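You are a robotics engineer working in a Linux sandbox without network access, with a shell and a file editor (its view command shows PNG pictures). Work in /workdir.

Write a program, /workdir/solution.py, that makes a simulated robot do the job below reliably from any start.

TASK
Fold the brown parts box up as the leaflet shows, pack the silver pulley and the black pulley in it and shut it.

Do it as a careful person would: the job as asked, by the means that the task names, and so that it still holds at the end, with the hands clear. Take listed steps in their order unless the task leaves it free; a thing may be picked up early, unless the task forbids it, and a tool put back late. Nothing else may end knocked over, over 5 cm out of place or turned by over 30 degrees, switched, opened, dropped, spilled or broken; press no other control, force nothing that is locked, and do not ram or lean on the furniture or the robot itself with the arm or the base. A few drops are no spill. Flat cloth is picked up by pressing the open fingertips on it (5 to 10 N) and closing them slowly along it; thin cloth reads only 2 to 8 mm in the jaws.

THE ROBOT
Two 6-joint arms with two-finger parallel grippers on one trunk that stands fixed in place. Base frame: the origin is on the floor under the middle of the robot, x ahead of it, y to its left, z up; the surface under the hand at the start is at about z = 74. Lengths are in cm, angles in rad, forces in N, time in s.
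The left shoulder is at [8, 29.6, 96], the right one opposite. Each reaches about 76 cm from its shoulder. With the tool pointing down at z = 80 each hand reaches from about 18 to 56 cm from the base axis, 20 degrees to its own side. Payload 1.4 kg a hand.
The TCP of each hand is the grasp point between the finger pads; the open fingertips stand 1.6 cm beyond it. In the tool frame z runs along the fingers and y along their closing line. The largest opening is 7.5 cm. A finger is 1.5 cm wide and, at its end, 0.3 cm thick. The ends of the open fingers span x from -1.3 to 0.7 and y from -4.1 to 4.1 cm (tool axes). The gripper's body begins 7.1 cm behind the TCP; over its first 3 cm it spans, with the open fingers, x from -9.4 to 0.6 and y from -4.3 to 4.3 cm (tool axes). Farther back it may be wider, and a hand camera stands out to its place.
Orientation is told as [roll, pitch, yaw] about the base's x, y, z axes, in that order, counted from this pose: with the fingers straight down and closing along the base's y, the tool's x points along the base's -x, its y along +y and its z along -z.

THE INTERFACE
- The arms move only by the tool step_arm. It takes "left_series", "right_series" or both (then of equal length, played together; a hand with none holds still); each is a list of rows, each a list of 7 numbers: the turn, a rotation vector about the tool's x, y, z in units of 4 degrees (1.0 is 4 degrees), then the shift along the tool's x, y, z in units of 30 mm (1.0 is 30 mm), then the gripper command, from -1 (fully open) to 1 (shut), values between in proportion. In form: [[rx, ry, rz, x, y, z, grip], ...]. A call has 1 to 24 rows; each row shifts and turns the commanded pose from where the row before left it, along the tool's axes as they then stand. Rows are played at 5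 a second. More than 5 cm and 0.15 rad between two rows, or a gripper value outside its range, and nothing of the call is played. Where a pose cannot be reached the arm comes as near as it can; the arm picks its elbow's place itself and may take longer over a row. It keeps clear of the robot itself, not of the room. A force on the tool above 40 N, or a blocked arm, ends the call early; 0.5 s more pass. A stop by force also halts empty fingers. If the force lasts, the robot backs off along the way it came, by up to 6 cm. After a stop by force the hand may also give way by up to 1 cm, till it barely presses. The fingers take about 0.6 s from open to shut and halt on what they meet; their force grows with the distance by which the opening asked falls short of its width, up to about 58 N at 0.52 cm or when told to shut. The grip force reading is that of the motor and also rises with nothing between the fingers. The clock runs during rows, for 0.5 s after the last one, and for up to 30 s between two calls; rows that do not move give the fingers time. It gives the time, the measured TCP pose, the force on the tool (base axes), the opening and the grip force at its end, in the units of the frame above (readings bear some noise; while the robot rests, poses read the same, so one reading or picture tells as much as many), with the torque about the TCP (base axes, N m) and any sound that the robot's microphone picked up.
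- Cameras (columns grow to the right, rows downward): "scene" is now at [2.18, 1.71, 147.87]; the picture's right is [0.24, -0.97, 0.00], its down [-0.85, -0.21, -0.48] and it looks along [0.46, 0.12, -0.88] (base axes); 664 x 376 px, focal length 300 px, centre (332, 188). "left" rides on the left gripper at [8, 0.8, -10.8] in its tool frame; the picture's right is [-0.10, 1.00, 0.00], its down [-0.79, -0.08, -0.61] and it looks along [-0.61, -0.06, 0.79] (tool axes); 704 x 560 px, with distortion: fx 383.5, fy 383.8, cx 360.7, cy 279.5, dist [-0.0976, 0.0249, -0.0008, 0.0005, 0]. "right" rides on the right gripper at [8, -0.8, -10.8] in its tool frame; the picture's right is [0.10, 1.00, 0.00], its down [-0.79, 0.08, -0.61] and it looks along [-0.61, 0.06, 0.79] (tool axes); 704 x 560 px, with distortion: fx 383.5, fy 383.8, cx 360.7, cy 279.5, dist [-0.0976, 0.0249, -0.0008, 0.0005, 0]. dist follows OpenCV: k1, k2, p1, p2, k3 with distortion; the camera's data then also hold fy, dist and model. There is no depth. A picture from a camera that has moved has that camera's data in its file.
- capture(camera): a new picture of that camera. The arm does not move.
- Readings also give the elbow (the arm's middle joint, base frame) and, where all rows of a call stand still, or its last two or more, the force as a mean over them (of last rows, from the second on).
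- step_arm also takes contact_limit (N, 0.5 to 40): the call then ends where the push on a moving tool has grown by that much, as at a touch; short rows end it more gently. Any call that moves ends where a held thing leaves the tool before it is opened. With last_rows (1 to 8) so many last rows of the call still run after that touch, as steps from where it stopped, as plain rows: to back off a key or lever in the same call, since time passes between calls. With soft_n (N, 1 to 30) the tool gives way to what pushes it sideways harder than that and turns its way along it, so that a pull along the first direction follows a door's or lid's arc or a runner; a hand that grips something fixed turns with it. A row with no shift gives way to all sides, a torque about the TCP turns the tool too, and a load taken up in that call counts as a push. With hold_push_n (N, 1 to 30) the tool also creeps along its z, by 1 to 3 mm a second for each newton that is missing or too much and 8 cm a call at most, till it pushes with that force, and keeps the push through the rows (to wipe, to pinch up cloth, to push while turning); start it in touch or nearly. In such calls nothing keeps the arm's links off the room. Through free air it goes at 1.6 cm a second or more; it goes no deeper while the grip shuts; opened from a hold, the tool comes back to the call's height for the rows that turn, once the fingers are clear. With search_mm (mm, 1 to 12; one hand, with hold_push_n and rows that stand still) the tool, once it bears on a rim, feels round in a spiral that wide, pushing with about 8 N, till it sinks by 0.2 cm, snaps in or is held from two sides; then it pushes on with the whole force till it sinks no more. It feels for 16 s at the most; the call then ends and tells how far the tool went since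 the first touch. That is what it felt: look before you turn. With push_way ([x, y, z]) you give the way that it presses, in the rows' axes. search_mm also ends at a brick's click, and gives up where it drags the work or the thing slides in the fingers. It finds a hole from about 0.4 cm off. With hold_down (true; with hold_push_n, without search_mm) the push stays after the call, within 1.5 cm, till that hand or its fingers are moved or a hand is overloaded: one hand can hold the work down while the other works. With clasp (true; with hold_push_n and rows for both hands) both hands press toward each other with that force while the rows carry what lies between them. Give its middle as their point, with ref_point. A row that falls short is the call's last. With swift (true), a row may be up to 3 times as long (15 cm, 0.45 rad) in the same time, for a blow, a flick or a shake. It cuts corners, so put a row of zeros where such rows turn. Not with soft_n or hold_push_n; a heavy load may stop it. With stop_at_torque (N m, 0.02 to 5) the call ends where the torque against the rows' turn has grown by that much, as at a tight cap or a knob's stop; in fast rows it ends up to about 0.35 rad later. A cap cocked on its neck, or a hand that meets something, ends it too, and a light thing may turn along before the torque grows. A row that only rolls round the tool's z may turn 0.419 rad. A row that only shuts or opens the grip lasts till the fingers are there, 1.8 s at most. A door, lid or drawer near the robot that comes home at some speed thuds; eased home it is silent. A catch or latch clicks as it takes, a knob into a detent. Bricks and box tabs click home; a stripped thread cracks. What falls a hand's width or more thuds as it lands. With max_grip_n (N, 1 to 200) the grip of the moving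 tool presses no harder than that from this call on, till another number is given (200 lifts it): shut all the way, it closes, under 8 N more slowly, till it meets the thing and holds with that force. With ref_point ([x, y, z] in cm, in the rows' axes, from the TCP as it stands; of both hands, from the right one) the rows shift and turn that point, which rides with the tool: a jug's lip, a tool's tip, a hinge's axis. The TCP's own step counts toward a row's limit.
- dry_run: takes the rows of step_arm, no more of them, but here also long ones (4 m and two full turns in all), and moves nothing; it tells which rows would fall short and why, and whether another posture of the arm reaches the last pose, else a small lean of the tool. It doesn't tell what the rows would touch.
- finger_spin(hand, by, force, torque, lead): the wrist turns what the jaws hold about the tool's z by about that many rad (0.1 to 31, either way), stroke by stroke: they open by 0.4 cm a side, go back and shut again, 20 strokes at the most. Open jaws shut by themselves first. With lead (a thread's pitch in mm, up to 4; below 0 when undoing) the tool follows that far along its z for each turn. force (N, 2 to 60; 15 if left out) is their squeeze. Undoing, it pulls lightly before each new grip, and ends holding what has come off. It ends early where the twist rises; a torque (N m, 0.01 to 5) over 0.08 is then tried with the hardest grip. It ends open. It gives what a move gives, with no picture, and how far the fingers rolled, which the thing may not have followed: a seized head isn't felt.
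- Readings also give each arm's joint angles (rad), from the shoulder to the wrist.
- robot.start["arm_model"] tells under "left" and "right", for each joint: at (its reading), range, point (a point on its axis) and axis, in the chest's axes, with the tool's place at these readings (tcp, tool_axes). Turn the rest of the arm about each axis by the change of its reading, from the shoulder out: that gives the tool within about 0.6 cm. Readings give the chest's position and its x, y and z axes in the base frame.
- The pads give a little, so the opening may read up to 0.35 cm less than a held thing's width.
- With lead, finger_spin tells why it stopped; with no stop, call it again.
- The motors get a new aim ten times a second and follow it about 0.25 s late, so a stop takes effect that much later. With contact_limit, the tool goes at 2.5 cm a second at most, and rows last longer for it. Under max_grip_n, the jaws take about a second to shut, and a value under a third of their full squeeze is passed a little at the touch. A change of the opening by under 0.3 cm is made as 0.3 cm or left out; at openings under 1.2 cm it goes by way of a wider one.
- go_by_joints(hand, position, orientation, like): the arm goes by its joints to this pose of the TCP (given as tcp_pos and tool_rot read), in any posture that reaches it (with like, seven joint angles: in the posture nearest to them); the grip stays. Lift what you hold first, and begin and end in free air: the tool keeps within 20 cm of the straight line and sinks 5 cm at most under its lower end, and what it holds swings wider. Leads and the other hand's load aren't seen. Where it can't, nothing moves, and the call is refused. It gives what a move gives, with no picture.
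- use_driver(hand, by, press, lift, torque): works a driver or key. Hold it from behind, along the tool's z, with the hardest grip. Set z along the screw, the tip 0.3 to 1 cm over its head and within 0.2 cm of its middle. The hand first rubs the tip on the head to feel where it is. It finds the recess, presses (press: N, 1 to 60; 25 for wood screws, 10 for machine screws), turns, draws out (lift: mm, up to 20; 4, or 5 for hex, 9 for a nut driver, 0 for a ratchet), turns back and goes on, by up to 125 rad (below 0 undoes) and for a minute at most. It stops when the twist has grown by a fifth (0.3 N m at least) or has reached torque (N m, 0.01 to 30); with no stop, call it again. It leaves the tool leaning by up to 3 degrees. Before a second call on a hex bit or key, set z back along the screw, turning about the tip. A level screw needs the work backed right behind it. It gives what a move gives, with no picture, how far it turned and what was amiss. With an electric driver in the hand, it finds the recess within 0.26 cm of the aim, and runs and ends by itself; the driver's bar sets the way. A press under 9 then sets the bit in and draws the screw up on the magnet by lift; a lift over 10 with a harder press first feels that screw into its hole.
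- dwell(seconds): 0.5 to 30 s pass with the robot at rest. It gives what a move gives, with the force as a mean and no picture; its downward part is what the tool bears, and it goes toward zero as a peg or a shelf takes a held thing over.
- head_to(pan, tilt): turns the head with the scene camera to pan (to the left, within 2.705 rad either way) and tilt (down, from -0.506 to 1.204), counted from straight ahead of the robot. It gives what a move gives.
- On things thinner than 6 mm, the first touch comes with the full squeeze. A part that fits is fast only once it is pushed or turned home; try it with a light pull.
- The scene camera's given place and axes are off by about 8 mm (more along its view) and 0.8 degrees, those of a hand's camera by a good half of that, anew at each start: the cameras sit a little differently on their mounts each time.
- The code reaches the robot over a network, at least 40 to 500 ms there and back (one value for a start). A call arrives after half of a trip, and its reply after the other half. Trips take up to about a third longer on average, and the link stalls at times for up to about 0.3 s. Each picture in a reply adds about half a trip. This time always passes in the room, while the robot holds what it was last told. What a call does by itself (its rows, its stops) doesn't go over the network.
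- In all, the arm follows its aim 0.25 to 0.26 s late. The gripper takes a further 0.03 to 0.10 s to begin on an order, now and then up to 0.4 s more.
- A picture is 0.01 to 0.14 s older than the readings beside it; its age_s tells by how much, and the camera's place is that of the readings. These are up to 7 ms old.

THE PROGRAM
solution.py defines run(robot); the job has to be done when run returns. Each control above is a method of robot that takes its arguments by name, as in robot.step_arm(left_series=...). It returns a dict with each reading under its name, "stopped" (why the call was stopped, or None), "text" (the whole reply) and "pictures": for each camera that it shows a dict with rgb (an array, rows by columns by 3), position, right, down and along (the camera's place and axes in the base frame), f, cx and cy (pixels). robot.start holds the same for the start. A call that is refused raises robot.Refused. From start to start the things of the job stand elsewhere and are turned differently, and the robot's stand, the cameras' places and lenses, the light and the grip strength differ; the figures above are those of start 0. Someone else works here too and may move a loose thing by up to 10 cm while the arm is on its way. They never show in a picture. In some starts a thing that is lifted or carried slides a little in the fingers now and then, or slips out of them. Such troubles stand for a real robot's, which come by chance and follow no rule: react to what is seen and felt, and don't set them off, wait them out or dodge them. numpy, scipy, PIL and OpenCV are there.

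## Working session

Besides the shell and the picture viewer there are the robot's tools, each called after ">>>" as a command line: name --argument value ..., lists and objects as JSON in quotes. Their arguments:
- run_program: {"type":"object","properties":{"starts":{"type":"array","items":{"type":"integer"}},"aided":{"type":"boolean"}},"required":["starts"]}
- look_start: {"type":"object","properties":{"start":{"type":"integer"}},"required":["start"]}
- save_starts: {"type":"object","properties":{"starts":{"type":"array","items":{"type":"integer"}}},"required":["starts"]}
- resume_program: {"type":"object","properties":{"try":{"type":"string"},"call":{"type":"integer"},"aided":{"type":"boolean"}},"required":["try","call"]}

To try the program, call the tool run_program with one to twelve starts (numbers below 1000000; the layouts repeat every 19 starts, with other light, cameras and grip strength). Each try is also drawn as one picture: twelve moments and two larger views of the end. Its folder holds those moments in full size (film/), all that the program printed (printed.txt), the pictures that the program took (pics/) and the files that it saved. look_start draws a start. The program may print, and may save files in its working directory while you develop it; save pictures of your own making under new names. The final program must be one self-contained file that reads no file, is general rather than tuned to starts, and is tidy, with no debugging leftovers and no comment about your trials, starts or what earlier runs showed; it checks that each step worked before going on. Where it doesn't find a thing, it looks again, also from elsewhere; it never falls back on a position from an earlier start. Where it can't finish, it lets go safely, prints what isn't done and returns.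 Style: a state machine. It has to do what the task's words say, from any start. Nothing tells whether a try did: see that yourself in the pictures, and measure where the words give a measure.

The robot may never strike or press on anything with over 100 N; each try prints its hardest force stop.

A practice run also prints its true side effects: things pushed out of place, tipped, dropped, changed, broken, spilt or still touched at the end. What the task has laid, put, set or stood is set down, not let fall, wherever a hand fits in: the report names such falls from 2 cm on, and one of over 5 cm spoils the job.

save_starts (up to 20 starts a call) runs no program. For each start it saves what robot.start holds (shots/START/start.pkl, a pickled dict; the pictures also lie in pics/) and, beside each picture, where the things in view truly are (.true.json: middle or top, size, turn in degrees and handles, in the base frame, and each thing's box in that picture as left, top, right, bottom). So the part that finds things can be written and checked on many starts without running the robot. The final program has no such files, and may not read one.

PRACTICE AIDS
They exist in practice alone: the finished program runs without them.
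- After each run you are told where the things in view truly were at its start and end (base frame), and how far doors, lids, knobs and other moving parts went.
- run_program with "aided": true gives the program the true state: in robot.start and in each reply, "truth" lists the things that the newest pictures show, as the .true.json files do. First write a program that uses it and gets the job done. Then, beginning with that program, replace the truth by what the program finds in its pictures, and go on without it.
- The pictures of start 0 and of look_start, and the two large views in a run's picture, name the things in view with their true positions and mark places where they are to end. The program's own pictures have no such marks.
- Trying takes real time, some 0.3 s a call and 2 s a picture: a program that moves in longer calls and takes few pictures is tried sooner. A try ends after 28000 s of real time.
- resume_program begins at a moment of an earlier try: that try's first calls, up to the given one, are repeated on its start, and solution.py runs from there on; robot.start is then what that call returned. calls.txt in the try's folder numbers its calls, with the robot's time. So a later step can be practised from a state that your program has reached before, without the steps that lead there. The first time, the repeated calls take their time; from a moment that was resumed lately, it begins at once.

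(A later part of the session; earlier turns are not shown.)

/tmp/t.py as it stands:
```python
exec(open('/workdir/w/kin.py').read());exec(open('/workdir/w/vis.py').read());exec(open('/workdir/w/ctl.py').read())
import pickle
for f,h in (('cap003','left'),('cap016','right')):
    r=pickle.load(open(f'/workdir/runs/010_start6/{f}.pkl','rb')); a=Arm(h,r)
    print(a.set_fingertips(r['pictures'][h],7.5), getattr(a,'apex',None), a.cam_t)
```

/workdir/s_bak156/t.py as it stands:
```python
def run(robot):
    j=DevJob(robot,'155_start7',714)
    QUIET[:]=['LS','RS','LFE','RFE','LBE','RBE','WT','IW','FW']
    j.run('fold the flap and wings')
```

```bash
cd /workdir; wc s/*.py; cat s/h_fold.py
```

```text
   141   1013   6980 s/a_kin.py
    89    694   5091 s/b_box.py
   243   1606  13337 s/c_rig.py
   279   2329  18193 s/d_eye.py
   184   1613  10651 s/e_ways.py
   222   1530  12748 s/f_base.py
   195   1227  10889 s/g_ready.py
   230   1812  14870 s/h_fold.py
    90    675   5722 s/j_lid.py
   107    460   4425 s/k_states.py
    27    165   1683 s/t.py
   101    534   6955 s/x_dev.py
  1908  13658 111544 total
    # ---- folding

    def pinch_at(self, name):
        fold = FOLDS[name]
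        pinches = [Pinch(fold, hand, along, flip, pitch) for hand in SIGN for along in np.linspace(-fold.slack, fold.slack, 5)
                   for flip in (0, 1) for pitch in (-24, -12, 0, 12, 22)]
        avoid = Shape(self.angles).rims(without=[name] + ['front wall'] * (name == 'inner wall'))
        pinch = pinches[self.pick([(p.hand, p.keys(), 0.25 * abs(p.R[2, 0])) for p in pinches], 'the ' + name, avoid)]
        self.note('pinch', name, pinch.hand, pinch.point, math.degrees(math.asin(pinch.R[2, 0])))
        self.rig.park(OTHER[pinch.hand])
        return pinch

    def hover(self, hand, way, height=10, close_look=True):
        planned = self.box
        self.approach(hand, way, height)
        self.sense(hand if close_look else None)
        if apart(self.box, planned) > 2.5:
            raise Setback('the box has moved')

    def reach_out(self, name):
        """How far beyond its crease a panel reaches, with what it carries."""
        shape, fold = Shape(self.angles), FOLDS[name]
        carried = CARRIES[NAMES.index(name)][RIM_PANEL] & ~np.isin(RIM_PANEL, [NAMES.index(ear) for ear in EARS]) & (np.abs(RIM[:, 1] + 16.7) > 0.15)
        return float(((shape.points()[carried, :2] - fold.point) @ fold.outward).max())

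    def land(self, pinch, name, roll, wide, press):
        """Come down astride the panel and stand the inner finger on the card."""
        aside = pinch.out * np.clip(pinch.inset + self.reach_out(name) + 0.8 - wide, 0, 1.5)
        above = [pinch.way(-2.3, wide, lift=lift) for lift in (7, 1)]
        self.hover(pinch.hand, above[0]._replace(tip=above[0].tip + aside))
        self.move(pinch.hand, [above[1]._replace(tip=above[1].tip + aside), pinch.way(-2.3, wide, lift=0.8, rows=2), pinch.way(-2.3, wide, 0, 2),
                               pinch.way(roll, wide, press, 4)], max_grip_n=200)

    def leave_pinch(self, pinch, name, roll, width, press, most, also=()):
        wide = min(OPEN, max(6.3, width + 1))
        self.move(pinch.hand, [pinch.way(roll, width + 0.3, press, jaws=min(OPEN, width + 1)), pinch.way(roll, wide, press * 0.8, 2),
                               pinch.way(roll, wide, 0, 5), pinch.way(roll * 0.8, wide, lift=3.5), pinch.way(0, wide, lift=7)], max_grip_n=200)
        self.sense(pinch.hand, [(name, -1, most), *also] + [('wall top', 0, most / 2)] * (name == 'inner wall'))

    def bite(self, name):
        """Take a flat panel by its cut edge and roll the hand, far enough for the panel to stay off the mat."""
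        pinch, now, press = self.pinch_at(name), max(self.angle(name), 0), 26
        pinch.inset = 1.0
        hand, span = pinch.hand, pinch.inset + pinch.edge(now)[0]
        dip, clear = -20 / span, pinch.inset + self.reach_out(name) + 0.8 - span

        def sliding(aside, lift, push=NONE, rows=1):
            way = pinch.way(1.7 * dip, span, lift=lift)
            return Way(way.tip + pinch.out * aside, way.R, span, push, rows)
        self.hover(hand, pinch.way(0, span, lift=7))
        self.steer(hand, [sliding(clear, 5), sliding(clear, 1.2), sliding(clear, 1.2, rows=2)], max_grip_n=200)
        self.move(hand, [sliding(clear, 0, -Z * 3, 4), sliding(-0.5, 0, -Z * 3 - pinch.out * 3, 5)])
        self.move(hand, [pinch.way(dip, span, press / 3, 3), pinch.way(dip, span, press, 2)])
        self.move(hand, [pinch.way(dip, span, press, jaws=0), pinch.way(dip, span, press, 4, jaws=0)], max_grip_n=24)
        span = self.arms[hand].opening
        self.move(hand, [pinch.way(roll, span, press, 2, jaws=0) for roll in range(0, 33, 4)])
        if self.arms[hand].opening > pinch.fold.length - 1:
            self.rig.wait(5)
        self.note('held', name, self.arms[hand].opening)
        self.leave_pinch(pinch, name, 32, span, press, 50)

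    def take_edge(self, pinch, now, press):
        """Close on the edge of a low panel and roll the hand with it till it is steep enough to slide along the finger.
        Returns its angle then, and how high on the finger it touches."""
        hand, arm, (out, height) = pinch.hand, self.arms[pinch.hand], pinch.edge(now)
        for width in pinch.inset + out + np.arange(0.3, -1.2, -0.35):
            self.move(hand, [pinch.way(1, width, press, 3)])
            if arm.squeeze > 4:
                pinch.inset = max(0.9, arm.opening - out)
                break
        roll, height = 1, max(0.3, height)
        while now - roll < 32 and roll < 13:
            roll += 4
            self.move(hand, [pinch.way(roll, arm.opening - 0.15, press, 3, jaws=0)], max_grip_n=5.5 - roll / 7)
            now = pinch.holding(roll, arm.opening, height)
        arm.width = arm.opening
        self.note('holding', now, pinch.inset, height)
        return now, height

    def bend(self, name, angle):
        """Bend a panel that stands off the mat over to that angle and hold it there, so that the crease sets."""
        pinch, now, press = self.pinch_at(name), min(self.angle(name), 88), 25
        hand, reach, height = pinch.hand, max(self.reach_out(name), 0.3), pinch.edge(now)[1] - 0.4
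        pinch.inset = np.clip(6.9 - reach, 0.9, 5.3)
        self.land(pinch, name, 1 if now < 42 else 3, min(OPEN, pinch.inset + reach + 1), press)
        if now < 42:
            angle = min(angle, 88 if now < 33 else 130)
            now, height = self.take_edge(pinch, now, press)
        short = pinch.fingertip_short()
        bears = pinch.fold.load and short < 1 and angle > 140
        steps = pinch.course(now, height, min(angle, 140) if bears or short >= 1 else angle)
        for stage in np.array_split(steps, 4):
            self.move(hand, [pinch.way(roll, width, press, 2) for roll, width in stage], max_grip_n=200)
        roll, width = steps[-1]
        if bears:
            self.move(hand, [pinch.bearing(140 + share * (angle - 140), short, roll * (1 - 0.8 * share), width + 0.5 * share, -pinch.fold.load * (Z + 0.2 * pinch.out), 3)
                             for share in (0.2, 0.4, 0.6, 0.8, 1, 1)])
        self.rig.wait(15)
        self.note('held', name, self.arms[hand].opening, self.arms[hand].squeeze)
        self.move(hand, [pinch.way(roll, width + 0.3, press, 10 if bears else 1)])
        ears = [ear for ear in EARS if bears and ear.startswith(name[:4])]
        self.angles.update(dict.fromkeys(ears, -22))
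        self.leave_pinch(pinch, name, roll, width, press, 0.72 * angle, [(ear, -50, 5) for ear in ears])

    def crease(self, name, goal, most):
        """Work on a panel till it stays at the goal angle, bending it no farther than `most`."""
        for _ in range(10):
            if self.angle(name) >= goal:
                return
            if self.angle(name) < 9:
                self.bite(name)
            else:
                self.bend(name, most)
            self.mark(name)
        raise Setback(f'the {name} does not stay up')

    def fold_ear(self, name, goal=150):
        """Sweep an ear round with the shut fingertips and hold it there. Its side wall is leant out before,
        so that the ear clears the floor, and is set upright again once both its ears are in."""
        side, start = name.split()[0] + ' side', min(self.angles[name], 60) - (25 if self.angles[name] < 20 else 35)
        last = all(self.angles[ear] > 60 for ear in EARS if ear != name and ear.startswith(name[:4]))
        sweeps = [Sweep(name, hand, R, follow) for hand in SIGN for R, _ in upright_tools((0, 14, 25)) for follow in (0, 0.3, 0.6)]
        options = [(s.hand, [s.way(start, lift=6)] + [s.way(a) for a in (start, 20, 80, goal)], s.penalty()) for s in sweeps]
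        i, (holder, hold) = self.pick_with_holder(options, [(x, y) for x in (-4, 4) for y in (-12, -4, 4, 14, 22)], 'the ' + name)
        sweep, hand, way = sweeps[i], sweeps[i].hand, sweeps[i].way
        self.note('ear', hand, holder, hold.tip, sweep.R[:, 2], sweep.R[:, 0], sweep.follow, options[i][2])
        self.rig.park(hand)
        self.hold_down(holder, hold, 12)
        self.hover(hand, way(start, lift=6))
        self.steer(hand, [sweep.at_side(120, 1, lift=3.5), sweep.at_side(120, 1, rows=4)], max_grip_n=200)
        self.steer(hand, [sweep.at_side(95, 1, rows=3)])
        self.move(hand, [sweep.at_side(66, 1, 0.7, rows=6), sweep.at_side(66, 1, 0.7, rows=2)])
        self.move(hand, [sweep.at_side(105, 1, rows=3), sweep.at_side(105, 1, lift=3.5), way(start, lift=5)])
        self.steer(hand, [way(start, rows=5)])
        for stage in np.array_split(np.linspace(start, goal, 30), 5):
            self.steer(hand, [way(a, 0.7) for a in stage], axes=(0.5, 0.5, 0.5))
        self.move(hand, [way(goal, 0.7, rows=2)])
        self.rig.wait(10)
        self.note('held', name)
        self.move(hand, [way(a, height=1.2) for a in np.linspace(goal, 45, 10)] + [way(45, lift=5)])
        if last:
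            self.steer(hand, [sweep.at_side(50, -1, lift=4), sweep.at_side(50, -1, rows=4)])
            self.steer(hand, [sweep.at_side(80, -1, rows=4)])
            self.move(hand, [sweep.at_side(98, -1, 2, rows=5), sweep.at_side(98, -1, 2, rows=4)])
            self.move(hand, [sweep.at_side(65, -1, rows=4), sweep.at_side(65, -1, lift=4), way(45, lift=6)])
        self.let_go(holder)
        self.angles[side] = 89 if last else 80
        self.sense(hand, [(name, -50, 115), (side, 65, 98)])

    def crease_top(self):
        """Push the inner wall upright, take it by its root and roll the hand, so that the narrow wall top stands up too."""
        name, press = 'inner wall', 32
        pinch = self.pinch_at(name)
        hand, arm, pinch.inset = pinch.hand, self.arms[pinch.hand], 2.2
        span, wide = pinch.inset + CARD / 2, min(OPEN, pinch.inset + self.reach_out(name) + 0.8)
        self.land(pinch, name, -20 / wide, wide, press / 2)
        self.move(hand, [pinch.way(-17 / w, w, press / 2, 2) for w in np.linspace(wide - 0.5, span, 6)] + [pinch.way(-20 / span, span, press, 3)])
        self.move(hand, [pinch.way(-20 / span, span, press, jaws=0), pinch.way(-20 / span, span, press, 4, jaws=0)], max_grip_n=28)
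        for roll in (-4, 0, 4, 8, 12, 16, 24, 32, 40):
            span, pinch.inset = arm.opening, arm.opening + 0.3
            self.move(hand, [pinch.way(roll, span, press, 2, jaws=0)] * 2)
        self.rig.wait(10)
        self.note('held', name, arm.opening)
        self.move(hand, [pinch.way(roll, span, press * roll / 60, 2, jaws=0) for roll in (30, 20, 12)])
        tip = pinch.way(12, span).tip
        self.move(hand, [Way(tip + Z * dz, about(pinch.axis, 12) @ pinch.R, width, rows=3) for dz, width in ((0.2, 1.5), (1, 3), (2, 5), (8, 5))], max_grip_n=200)
        self.sense(hand, [('inner wall', 0, 70), ('wall top', 0, 90)])

    def plan_lock(self):
        """A clamp for the front wall, and how the other hand holds the box down."""
        clamps = [Clamp(hand, yaw, pitch, x) for hand in SIGN for yaw in (0, 180) for pitch in (-30, -20, -10, 0, 12, 24) for x in (-5, -2.5, 0, 2.5, 5)]
        pressing = self.worth(self.rate([(c.hand, [c.way(90, lean, 1, back=-4) for lean in (0, -22)], 0.0) for c in clamps])[0], 0.0)
        options = [(c.hand, [c.before(5), c.way(90, 50, 5), c.way(90, 0, 1)], max(0, COMFORT - worth) + 0.002 * abs(c.x)) for c, worth in zip(clamps, pressing)]
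        holds = self.holds([(0, y) for y in (0, 3.5, 11, 15)])
        worth, choice = self.best_pair(options, holds, (), Shape(self.angles).rims())
        return worth, choice and (clamps[choice[0]], holds[choice[1]][1][1])

    def raise_front(self, clamp):
        hand = clamp.hand
        self.hover(hand, clamp.before(5))
        self.steer(hand, [clamp.before(1.5, 4)], max_grip_n=200)
        self.steer(hand, [clamp.before(0, 3)])
        self.move(hand, [clamp.way(25, 50, OPEN, rows=5, height=3)])
        for stage in np.array_split(np.linspace(35, 100, 15), 5):
            self.steer(hand, [clamp.way(a, max(0, 80 - a), OPEN, heading(a + 90) * min(4, (a - 25) / 5)) for a in stage])
        self.steer(hand, [clamp.way(100, lean, OPEN, Y * 6, height=2.9) for lean in (10, 20, 30, 40, 45)])
        self.steer(hand, [clamp.on_hem(self.angle('inner wall') - 30, Y * 6, 8)])

    def roll_hem(self, clamp):
        """Close the jaws on the front wall and the hem. Where the tabs catch on the floor, the inner finger draws them up."""
        hand, arm, hem = clamp.hand, self.arms[clamp.hand], self.angle('inner wall')
        for stage in np.array_split(np.linspace(hem, 176, 15), 5):
            self.steer(hand, [clamp.on_hem(a, Y * 4 - Z * np.interp(a, (hem, hem + 25, 155), (0, 3, 0))) for a in stage], axes=(1, 0.3, 0.6), max_grip_n=15)
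            if arm.opening > arm.width + 1.2:
                raise Setback('the hem does not go over the ears')
        for lean, squeeze in ((0, 15), (9, 26), (15, 36)):
            self.move(hand, [clamp.shut(lean, Y * 2 + Z * lean / 5), clamp.shut(0, Y * 2)], max_grip_n=squeeze)
            if arm.opening < 1.15:
                break
        else:
            raise Setback('the inner wall does not come up to the ears')

    def press_hem(self, clamp):
        """Lean the squeezing jaws inward, so that the inner finger draws the hem down. Tells whether its tabs clicked home."""
        clicks = self.rig.clicks
        for lean, squeeze, press in ((-18, 26, 20), (-22, 34, 25), (-22, 46, 28)):
            self.move(clamp.hand, [clamp.shut(0, Y * 2 - Z * press / 2)], max_grip_n=10)
            self.move(clamp.hand, [clamp.shut(0, Y * 2 - Z * press / 2), clamp.shut(lean / 2, Y * 2 - Z * press), clamp.shut(lean, Y * 2 - Z * press)], max_grip_n=squeeze)
            if self.rig.clicks >= clicks + 2:
                return True
        return False

    def lock(self):
        """Stand the front wall up and roll the hem down over the ears, while the other hand holds the box; then press the tabs home."""
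        clamp, hold = self.choose(self.plan_lock, 'the front wall', 0.08)
        hand, holder, arm = clamp.hand, OTHER[clamp.hand], self.arms[clamp.hand]
        self.note('clamp', hand, clamp.x, clamp.R[:, 0], hold.tip, hold.R[:, 0])
        self.rig.park(hand)
        self.hold_down(holder, hold, 22)
        self.raise_front(clamp)
        self.mark('upright')
        self.roll_hem(clamp)
        self.let_go(holder)
        self.rig.park(holder)
        self.mark('clamped')
        locked = self.press_hem(clamp)
        self.move(hand, [clamp.shut(-10, -Z * 5)._replace(width=arm.opening + 2)], max_grip_n=200)
        self.move(hand, [clamp.way(90, 0, arm.opening + 0.5, rows=3), clamp.way(90, 0, arm.opening + 1, back=7)])
        self.angles.update(dict.fromkeys(('front wall', 'wall top', 'inner wall', 'left front ear', 'right front ear', 'left side', 'right side'), 90))
        self.sense(hand, [] if locked else SIDES + [('front wall', 10, 100), ('inner wall', 20, 100), ('wall top', 20, 100)])
```

```bash
cd /workdir; cat s/e_ways.py; cat s/t.py; cat w/bite_t.py
```

```text
# ---------------------------------------------------------------- the job

ROLL = 36           # how far a hand leans over a panel that it folds, in degrees
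COMFORT = 0.13      # least joint margin of a planned pose, in rad
LEAST_ROOM = 0.04
GRIP_HEIGHT = 0.6   # of the fingertips over the underside of a pulley
BRIDGE = 0.66       # width of the wall top
HANDOVER = 153      # the lid's swing at which one hand takes it over from the other
SEATS = [(-3.7, 1.5, CARD), (3.7, 1.5, CARD)]       # of the pulleys in the box
FLAT = dict.fromkeys(NAMES[1:], 0.0)
PATIENCE = 5        # setbacks in one state


class Pinch:
    """One finger stands on the card `inset` inside a crease; the other takes the panel beyond it by its edge."""

    def __init__(self, fold, hand, along, flip, pitch):
        self.fold, self.hand, self.out = fold, hand, vec(*fold.outward, 0)
        self.axis = np.cross(self.out, Z)
        self.point = vec(*fold.point, CARD) + along * self.axis
        self.R = tool(math.degrees(math.atan2(self.out[1], self.out[0])) - 90 + 180 * flip, pitch)
        self.inset = 3.0

    def way(self, roll, width, press=0.0, rows=1, jaws=None, lift=0.0):
        Q = about(self.axis, roll)
        tip = self.point - self.inset * self.out + Q @ (self.out * width / 2 + Z * tip_drop(self.R, 0)) + Z * lift
        return Way(tip, Q @ self.R, width if jaws is None else jaws, press * (0.3 * sind(roll) * self.out - Z), rows,
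                   Q @ self.out * -width / 2 * (roll > 0))

    def keys(self): return [self.way(0, 6, lift=7), self.way(-6, 6, lift=-2), self.way(ROLL + 4, 4, lift=-4), self.way(0, 6), self.way(ROLL, 4)]

    def edge(self, angle, short=0.0):
        """How far out from the crease and how high over the card the panel's outer face is, that short of its edge."""
        along = self.fold.length - short
        return along * cosd(angle) + CARD / 2 * sind(angle), along * sind(angle) - CARD / 2 * (1 + cosd(angle))

    def bearing(self, angle, short, roll, width, push, rows):
        """The outer fingertip alone on the panel, that short of its edge."""
        Q, (out, up) = about(self.axis, roll), self.edge(angle, short)
        return Way(self.point + self.out * out + Z * up + Q @ (Z * tip_drop(self.R, 0) - self.out * width / 2), Q @ self.R, width, push, rows)

    def fingertip_short(self):
        """How far short of the edge of a panel that leans over the outer fingertip gets."""
        return max(0.9, self.fold.length - CARD - self.inset * sind(ROLL))

    def holding(self, roll, width, height):
        """The angle of a panel whose edge is held that high on the outer finger; this also tells the true inset."""
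        angle = math.degrees(math.asin(min(1, (width * sind(roll) + height * cosd(roll) + CARD) / self.fold.length)))
        self.inset = np.clip(width * cosd(roll) - height * sind(roll) - self.edge(angle)[0], 0.9, self.inset)
        return angle

    def course(self, now, height, angle):
        """Rolls and openings that take the panel over to an angle. Its edge keeps its place on the finger for as long as friction holds it."""
        short, angles = self.fingertip_short(), np.linspace(now + 5, angle, 16)
        free = min([at for at in angles if at - self.touching(at, height)[0] > 48] + [100])
        steps = [self.touching(at, np.interp(at, (free, 120), (height, short))) if at < 120 else self.touching(at, 0, short) for at in angles]
        return np.minimum(steps, (ROLL, OPEN))

    def touching(self, angle, height, short=0.0):
        """Roll and opening at which that point of the panel lies that high on the outer finger."""
        out, up = self.edge(angle, short)
        span = math.hypot(self.inset + out, up)
        return math.degrees(math.atan2(up, self.inset + out) - math.asin(min(1, height / span))), math.sqrt(max(span ** 2 - height ** 2, 0))


# slack: how far along the crease a pinch may sit; load: the force that bears on the panel when it is bent right over
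Fold = namedtuple('Fold', 'point outward length slack load', defaults=(0,))
FOLDS = {'right side': Fold((9.15, 0), (1, 0), 3.92, 4, 23), 'left side': Fold((-9.15, 0), (-1, 0), 3.92, 4, 23),
         'inner wall': Fold((0, -12.73), (0, -1), 3.74, 3), 'front wall': Fold((0, -8.16), (0, -1), 4.7, 3),
         'right wing': Fold((8.68, 20.8), (1, 0), 3.14, 2.5), 'left wing': Fold((-8.68, 20.8), (-1, 0), 3.14, 2.5),
         'flap': Fold((0, 27.34), (0, 1), 3.16, 3)}
EARS = {'right front ear': (1, -1), 'right back ear': (1, 1), 'left back ear': (-1, 1), 'left front ear': (-1, -1)}


FOOT = vec(0, -8.16, CARD / 2)      # the front wall's crease


def heading(angle): return vec(0, -cosd(angle), sind(angle))
def ridge(wall, top): return FOOT + 3.91 * heading(wall) + BRIDGE * heading(wall + top)


class Clamp:
    """One finger behind the front wall, the other over the hem that it carries."""
    HEIGHT = 2.5

    def __init__(self, hand, yaw, pitch, x): self.hand, self.R, self.x = hand, tool(yaw, pitch), x

    def way(self, wall, lean, width, push=NONE, rows=1, back=0.0, height=HEIGHT):
        """The outer fingertip that high up on the front wall."""
        Q, outer = about(X, lean), FOOT + X * self.x + height * heading(wall) + CARD / 2 * heading(wall - 90)
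        return Way(outer + Q @ vec(0, width / 2, back + tip_drop(self.R, 0) / 2), Q @ self.R, width, push, rows)

    def before(self, back=0.0, rows=1):
        """The outer fingertip just over the mat, outside the front wall."""
        return self.way(12, 50, OPEN, rows=rows, back=back, height=5.8)

    def shut(self, lean=0, push=NONE): return self.way(90, lean, 1, push, 5, height=2.1)._replace(width=0)

    def on_hem(self, hem, push=NONE, rows=1):
        """The front wall upright, and the hem bent by that angle."""
        inner = ridge(90, 0.42 * hem) + 2.2 * heading(90 + hem) + CARD / 2 * heading(hem)
        span, lean = inner[1] - FOOT[1] + CARD / 2, max(0, math.degrees(math.atan2(inner[2] - CARD / 2 - self.HEIGHT, inner[1] - FOOT[1] + CARD / 2)))
        Q, width = about(X, lean), span / cosd(lean)
        return Way(inner + X * self.x + Q @ vec(0, -width / 2, tip_drop(self.R, 0) / 2), Q @ self.R, width, push, rows)


def finger_corners(R, depth):
    """Corners of the shut fingers that far behind their end, from the middle of their end."""
    return np.array([[x * (0.7 + 0.8 * depth * (x < 0)), y * (0.3 + 0.2 * depth), -depth] for x in (-1, 1) for y in (-1, 1)]) @ R.T


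class Sweep:
    """Shut fingertips against the outer face of an ear. An ear that is pushed by its upper edge jams on the floor,
    so the tips lead, start low and lift it over the first part of its way."""

    def __init__(self, name, hand, R, follow):
        (self.sx, self.sy), self.hand, self.R, self.follow = EARS[name], hand, R, follow
        self.up, self.inward = self.side_axes(80)

    def side_axes(self, side): return vec(self.sx * cosd(side), 0, sind(side)), vec(-self.sx * sind(side), 0, cosd(side))

    def at_side(self, side, face, push=0.0, lift=0.0, rows=1):
        """Fingertips on the inner (1) or outer (-1) face of the ear's side wall, with the wall at that angle."""
        up, inward = self.side_axes(side)
        reach = (np.r_[finger_corners(self.R, 0), finger_corners(self.R, 1.2)] @ inward * -face).max()
        return Way(vec(self.sx * 9.15, self.sy * 5.5, CARD / 2 + lift) + up * 2.6 + inward * face * (reach + CARD / 2), self.R, 0.0, -inward * face * push, rows)

    def touch(self, angle, height):
        """Fingertips, tool axes, the ear's normal, and how much farther the fingers stand out at its upper edge than at their end."""
        along, normal = cosd(angle) * self.sy * Y + sind(angle) * self.inward, cosd(angle) * self.inward - sind(angle) * self.sy * Y
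        R = rot_z(math.radians(self.sx * self.sy * self.follow * max(angle, 0))) @ self.R
        corners = np.r_[finger_corners(R, 0), finger_corners(R, 3.9 - height)]
        reach = corners @ normal
        lever = np.average(corners @ along, weights=np.exp(4 * reach))
        tip = vec(self.sx * 9.15, self.sy * 7.82, 0) + self.up * height + along * (3.4 - lever) - normal * (reach.max() + CARD / 2)
        return tip, R, normal, reach[4:].max() - reach[:4].max()

    def way(self, angle, push=0.0, lift=0.0, rows=1, height=None):
        tip, R, normal, _ = self.touch(angle, height or np.interp(angle, (-25, 45, 105, 150), (1, 1.7, 2.1, 1.6)))
        return Way(tip + Z * lift, R, 0.0, normal * push, rows)

    def penalty(self): return sum(weight * max(0, self.touch(angle, 1.5)[3] + 0.15) for angle, weight in ((10, 0.15), (40, 0.08), (85, 0.08), (130, 0.03)))


def lid_frame(swing, crease):
    """The lid's frame when it has swung that far from the mat. Its own crease stays as it is till the back wall stands."""
    back = np.clip(swing - crease, 0, 90)
    return Shape({**FLAT, 'back wall': back, 'lid': swing - back}).frame('lid')


class Pusher(namedtuple('Pusher', 'hand yaw slant x crease')):
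    """Shut fingertips behind the box."""

    def on_lid(self, swing, off=0.0):
        R, lid = about(X, -np.interp(swing, (80, 125), (self.slant, 45))) @ tool(self.yaw), lid_frame(swing, self.crease)
        reach = (np.r_[finger_corners(R, 0), finger_corners(R, 3)] @ lid.R[:, 2]).max()
        return Way(lid.out(vec(self.x, np.interp(swing, (25, 100, HANDOVER), (24, 25, 17.5)), -CARD / 2 - reach - off)), R, 0.0)

    def on_wall(self, x, off=NONE, push=0.0, rows=1):
        R = about(X, -25) @ tool(self.yaw)
        return Way(vec(x, 8.16 + CARD / 2 - finger_corners(R, 0)[:, 1].min(), 2.4) + off, R, 0.0, -Y * push, rows)


class Guide(namedtuple('Guide', 'hand yaw pitch x')):
    """Open fingers, the rear one on the lid and the front one before the flap."""
    LEAN = 16

    def way(self, swing, ahead=0.0, lift=0.0, roll=LEAN, pull=0.0, press=0.0, rows=1):
        lid, Q, R = lid_frame(swing, 0), about(X, 180 + roll), tool(self.yaw, self.pitch)
        rear = vec(self.x, 27.5 - OPEN / cosd(self.LEAN) + ahead, -CARD / 2 - tip_drop(R, 0))
        return Way(lid.out(rear - Q @ Y * OPEN / 2) + Z * lift, lid.R @ Q @ R, OPEN, lid.R @ vec(0, -pull, press), rows)


def grip_offset(R):
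    """Where the fingertips are from the middle of the underside of a pulley that they hold."""
    return 0.9 * R[:, 2] * [1, 1, 0] + Z * (GRIP_HEIGHT + tip_drop(R, 0) / 2)


def upright_tools(leans=(0, 14, 27)):
    """Tool axes all round, upright and leaning every way, with the lean of each."""
    return [(about(rot_z(math.radians(way)) @ X, lean) @ tool(yaw), lean) for yaw in range(0, 360, 30)
            for lean in leans for way in range(0, 360 if lean else 1, 45)]


def tbite(self,name,grip=10,press=26,dipk=20,step=4,rows=2,top=32,inset=1.0):
    pinch, now = self.pinch_at(name), max(self.angle(name), 0)
    pinch.inset = inset
    hand, span = pinch.hand, pinch.inset + pinch.edge(now)[0]; arm=self.arms[hand]
    dip, clear = -dipk / span, pinch.inset + self.reach_out(name) + 0.8 - span
    def sliding(aside, lift, push=NONE, rows=1):
        way = pinch.way(-34/span, span, lift=lift)
        return Way(way.tip + pinch.out * aside, way.R, span, push, rows)
    self.hover(hand, pinch.way(0, span, lift=7))
    self.steer(hand, [sliding(clear, 5), sliding(clear, 1.2), sliding(clear, 1.2, rows=2)], max_grip_n=200)
    self.move(hand, [sliding(clear, 0, -Z * 3, 4), sliding(-0.5, 0, -Z * 3 - pinch.out * 3, 5)])
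    self.move(hand, [pinch.way(dip, span, press / 3, 3), pinch.way(dip, span, press, 2)])
    self.move(hand, [pinch.way(dip, span, press, jaws=0), pinch.way(dip, span, press, 8, jaws=0)], max_grip_n=grip)
    span = arm.opening; g=arm.squeeze
    self.move(hand, [pinch.way(roll, span, press, rows, jaws=0) for roll in range(0, top+1, step)])
    A=true_state(self.r)[1]
    print('BITE',name,hand,'L%.1f w%.2f g%.0f -> w%.2f g%.0f'%(pinch.fold.length,span,g,arm.opening,arm.squeeze),'angle',A.get(name,-1)+(A.get('wall top',0) if name=='inner wall' else 0))
    self.leave_pinch(pinch, name, top, span, press, 50)
PANELS=['right side','left side','inner wall','flap','right wing','left wing']
def trial(j,**k):
    print('BITE',k)
    for n in PANELS:
        try: tbite(j,n,**k)
        except Setback as e: print('BITE',n,e); j.withdraw(); j.sense()
def run(robot):
    j=DevJob(robot,'158_start29',159)
    trial(j,grip=10)
def tbite(self,name,grip=10,press=26,dipk=20,step=4,rows=2,top=32,inset=1.0):
    pinch, now = self.pinch_at(name), max(self.angle(name), 0)
    pinch.inset = inset
    hand, span = pinch.hand, pinch.inset + pinch.edge(now)[0]; arm=self.arms[hand]
    dip, clear = -dipk / span, pinch.inset + self.reach_out(name) + 0.8 - span
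    def sliding(aside, lift, push=NONE, rows=1):
        way = pinch.way(-34/span, span, lift=lift)
        return Way(way.tip + pinch.out * aside, way.R, span, push, rows)
    self.hover(hand, pinch.way(0, span, lift=7))
    self.steer(hand, [sliding(clear, 5), sliding(clear, 1.2), sliding(clear, 1.2, rows=2)], max_grip_n=200)
    self.move(hand, [sliding(clear, 0, -Z * 3, 4), sliding(-0.5, 0, -Z * 3 - pinch.out * 3, 5)])
    self.move(hand, [pinch.way(dip, span, press / 3, 3), pinch.way(dip, span, press, 2)])
    self.move(hand, [pinch.way(dip, span, press, jaws=0), pinch.way(dip, span, press, 8, jaws=0)], max_grip_n=grip)
    span = arm.opening; g=arm.squeeze
    self.move(hand, [pinch.way(roll, span, press, rows, jaws=0) for roll in range(0, top+1, step)])
    A=true_state(self.r)[1]
    print('BITE',name,hand,'L%.1f w%.2f g%.0f -> w%.2f g%.0f'%(pinch.fold.length,span,g,arm.opening,arm.squeeze),'angle',A.get(name,-1)+(A.get('wall top',0) if name=='inner wall' else 0))
    self.leave_pinch(pinch, name, top, span, press, 50)
PANELS=['right side','left side','inner wall','flap','right wing','left wing']
def trial(j,**k):
    print('BITE',k)
    for n in PANELS:
        try: tbite(j,n,**k)
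        except Setback as e: print('BITE',n,e); j.withdraw(); j.sense()
```

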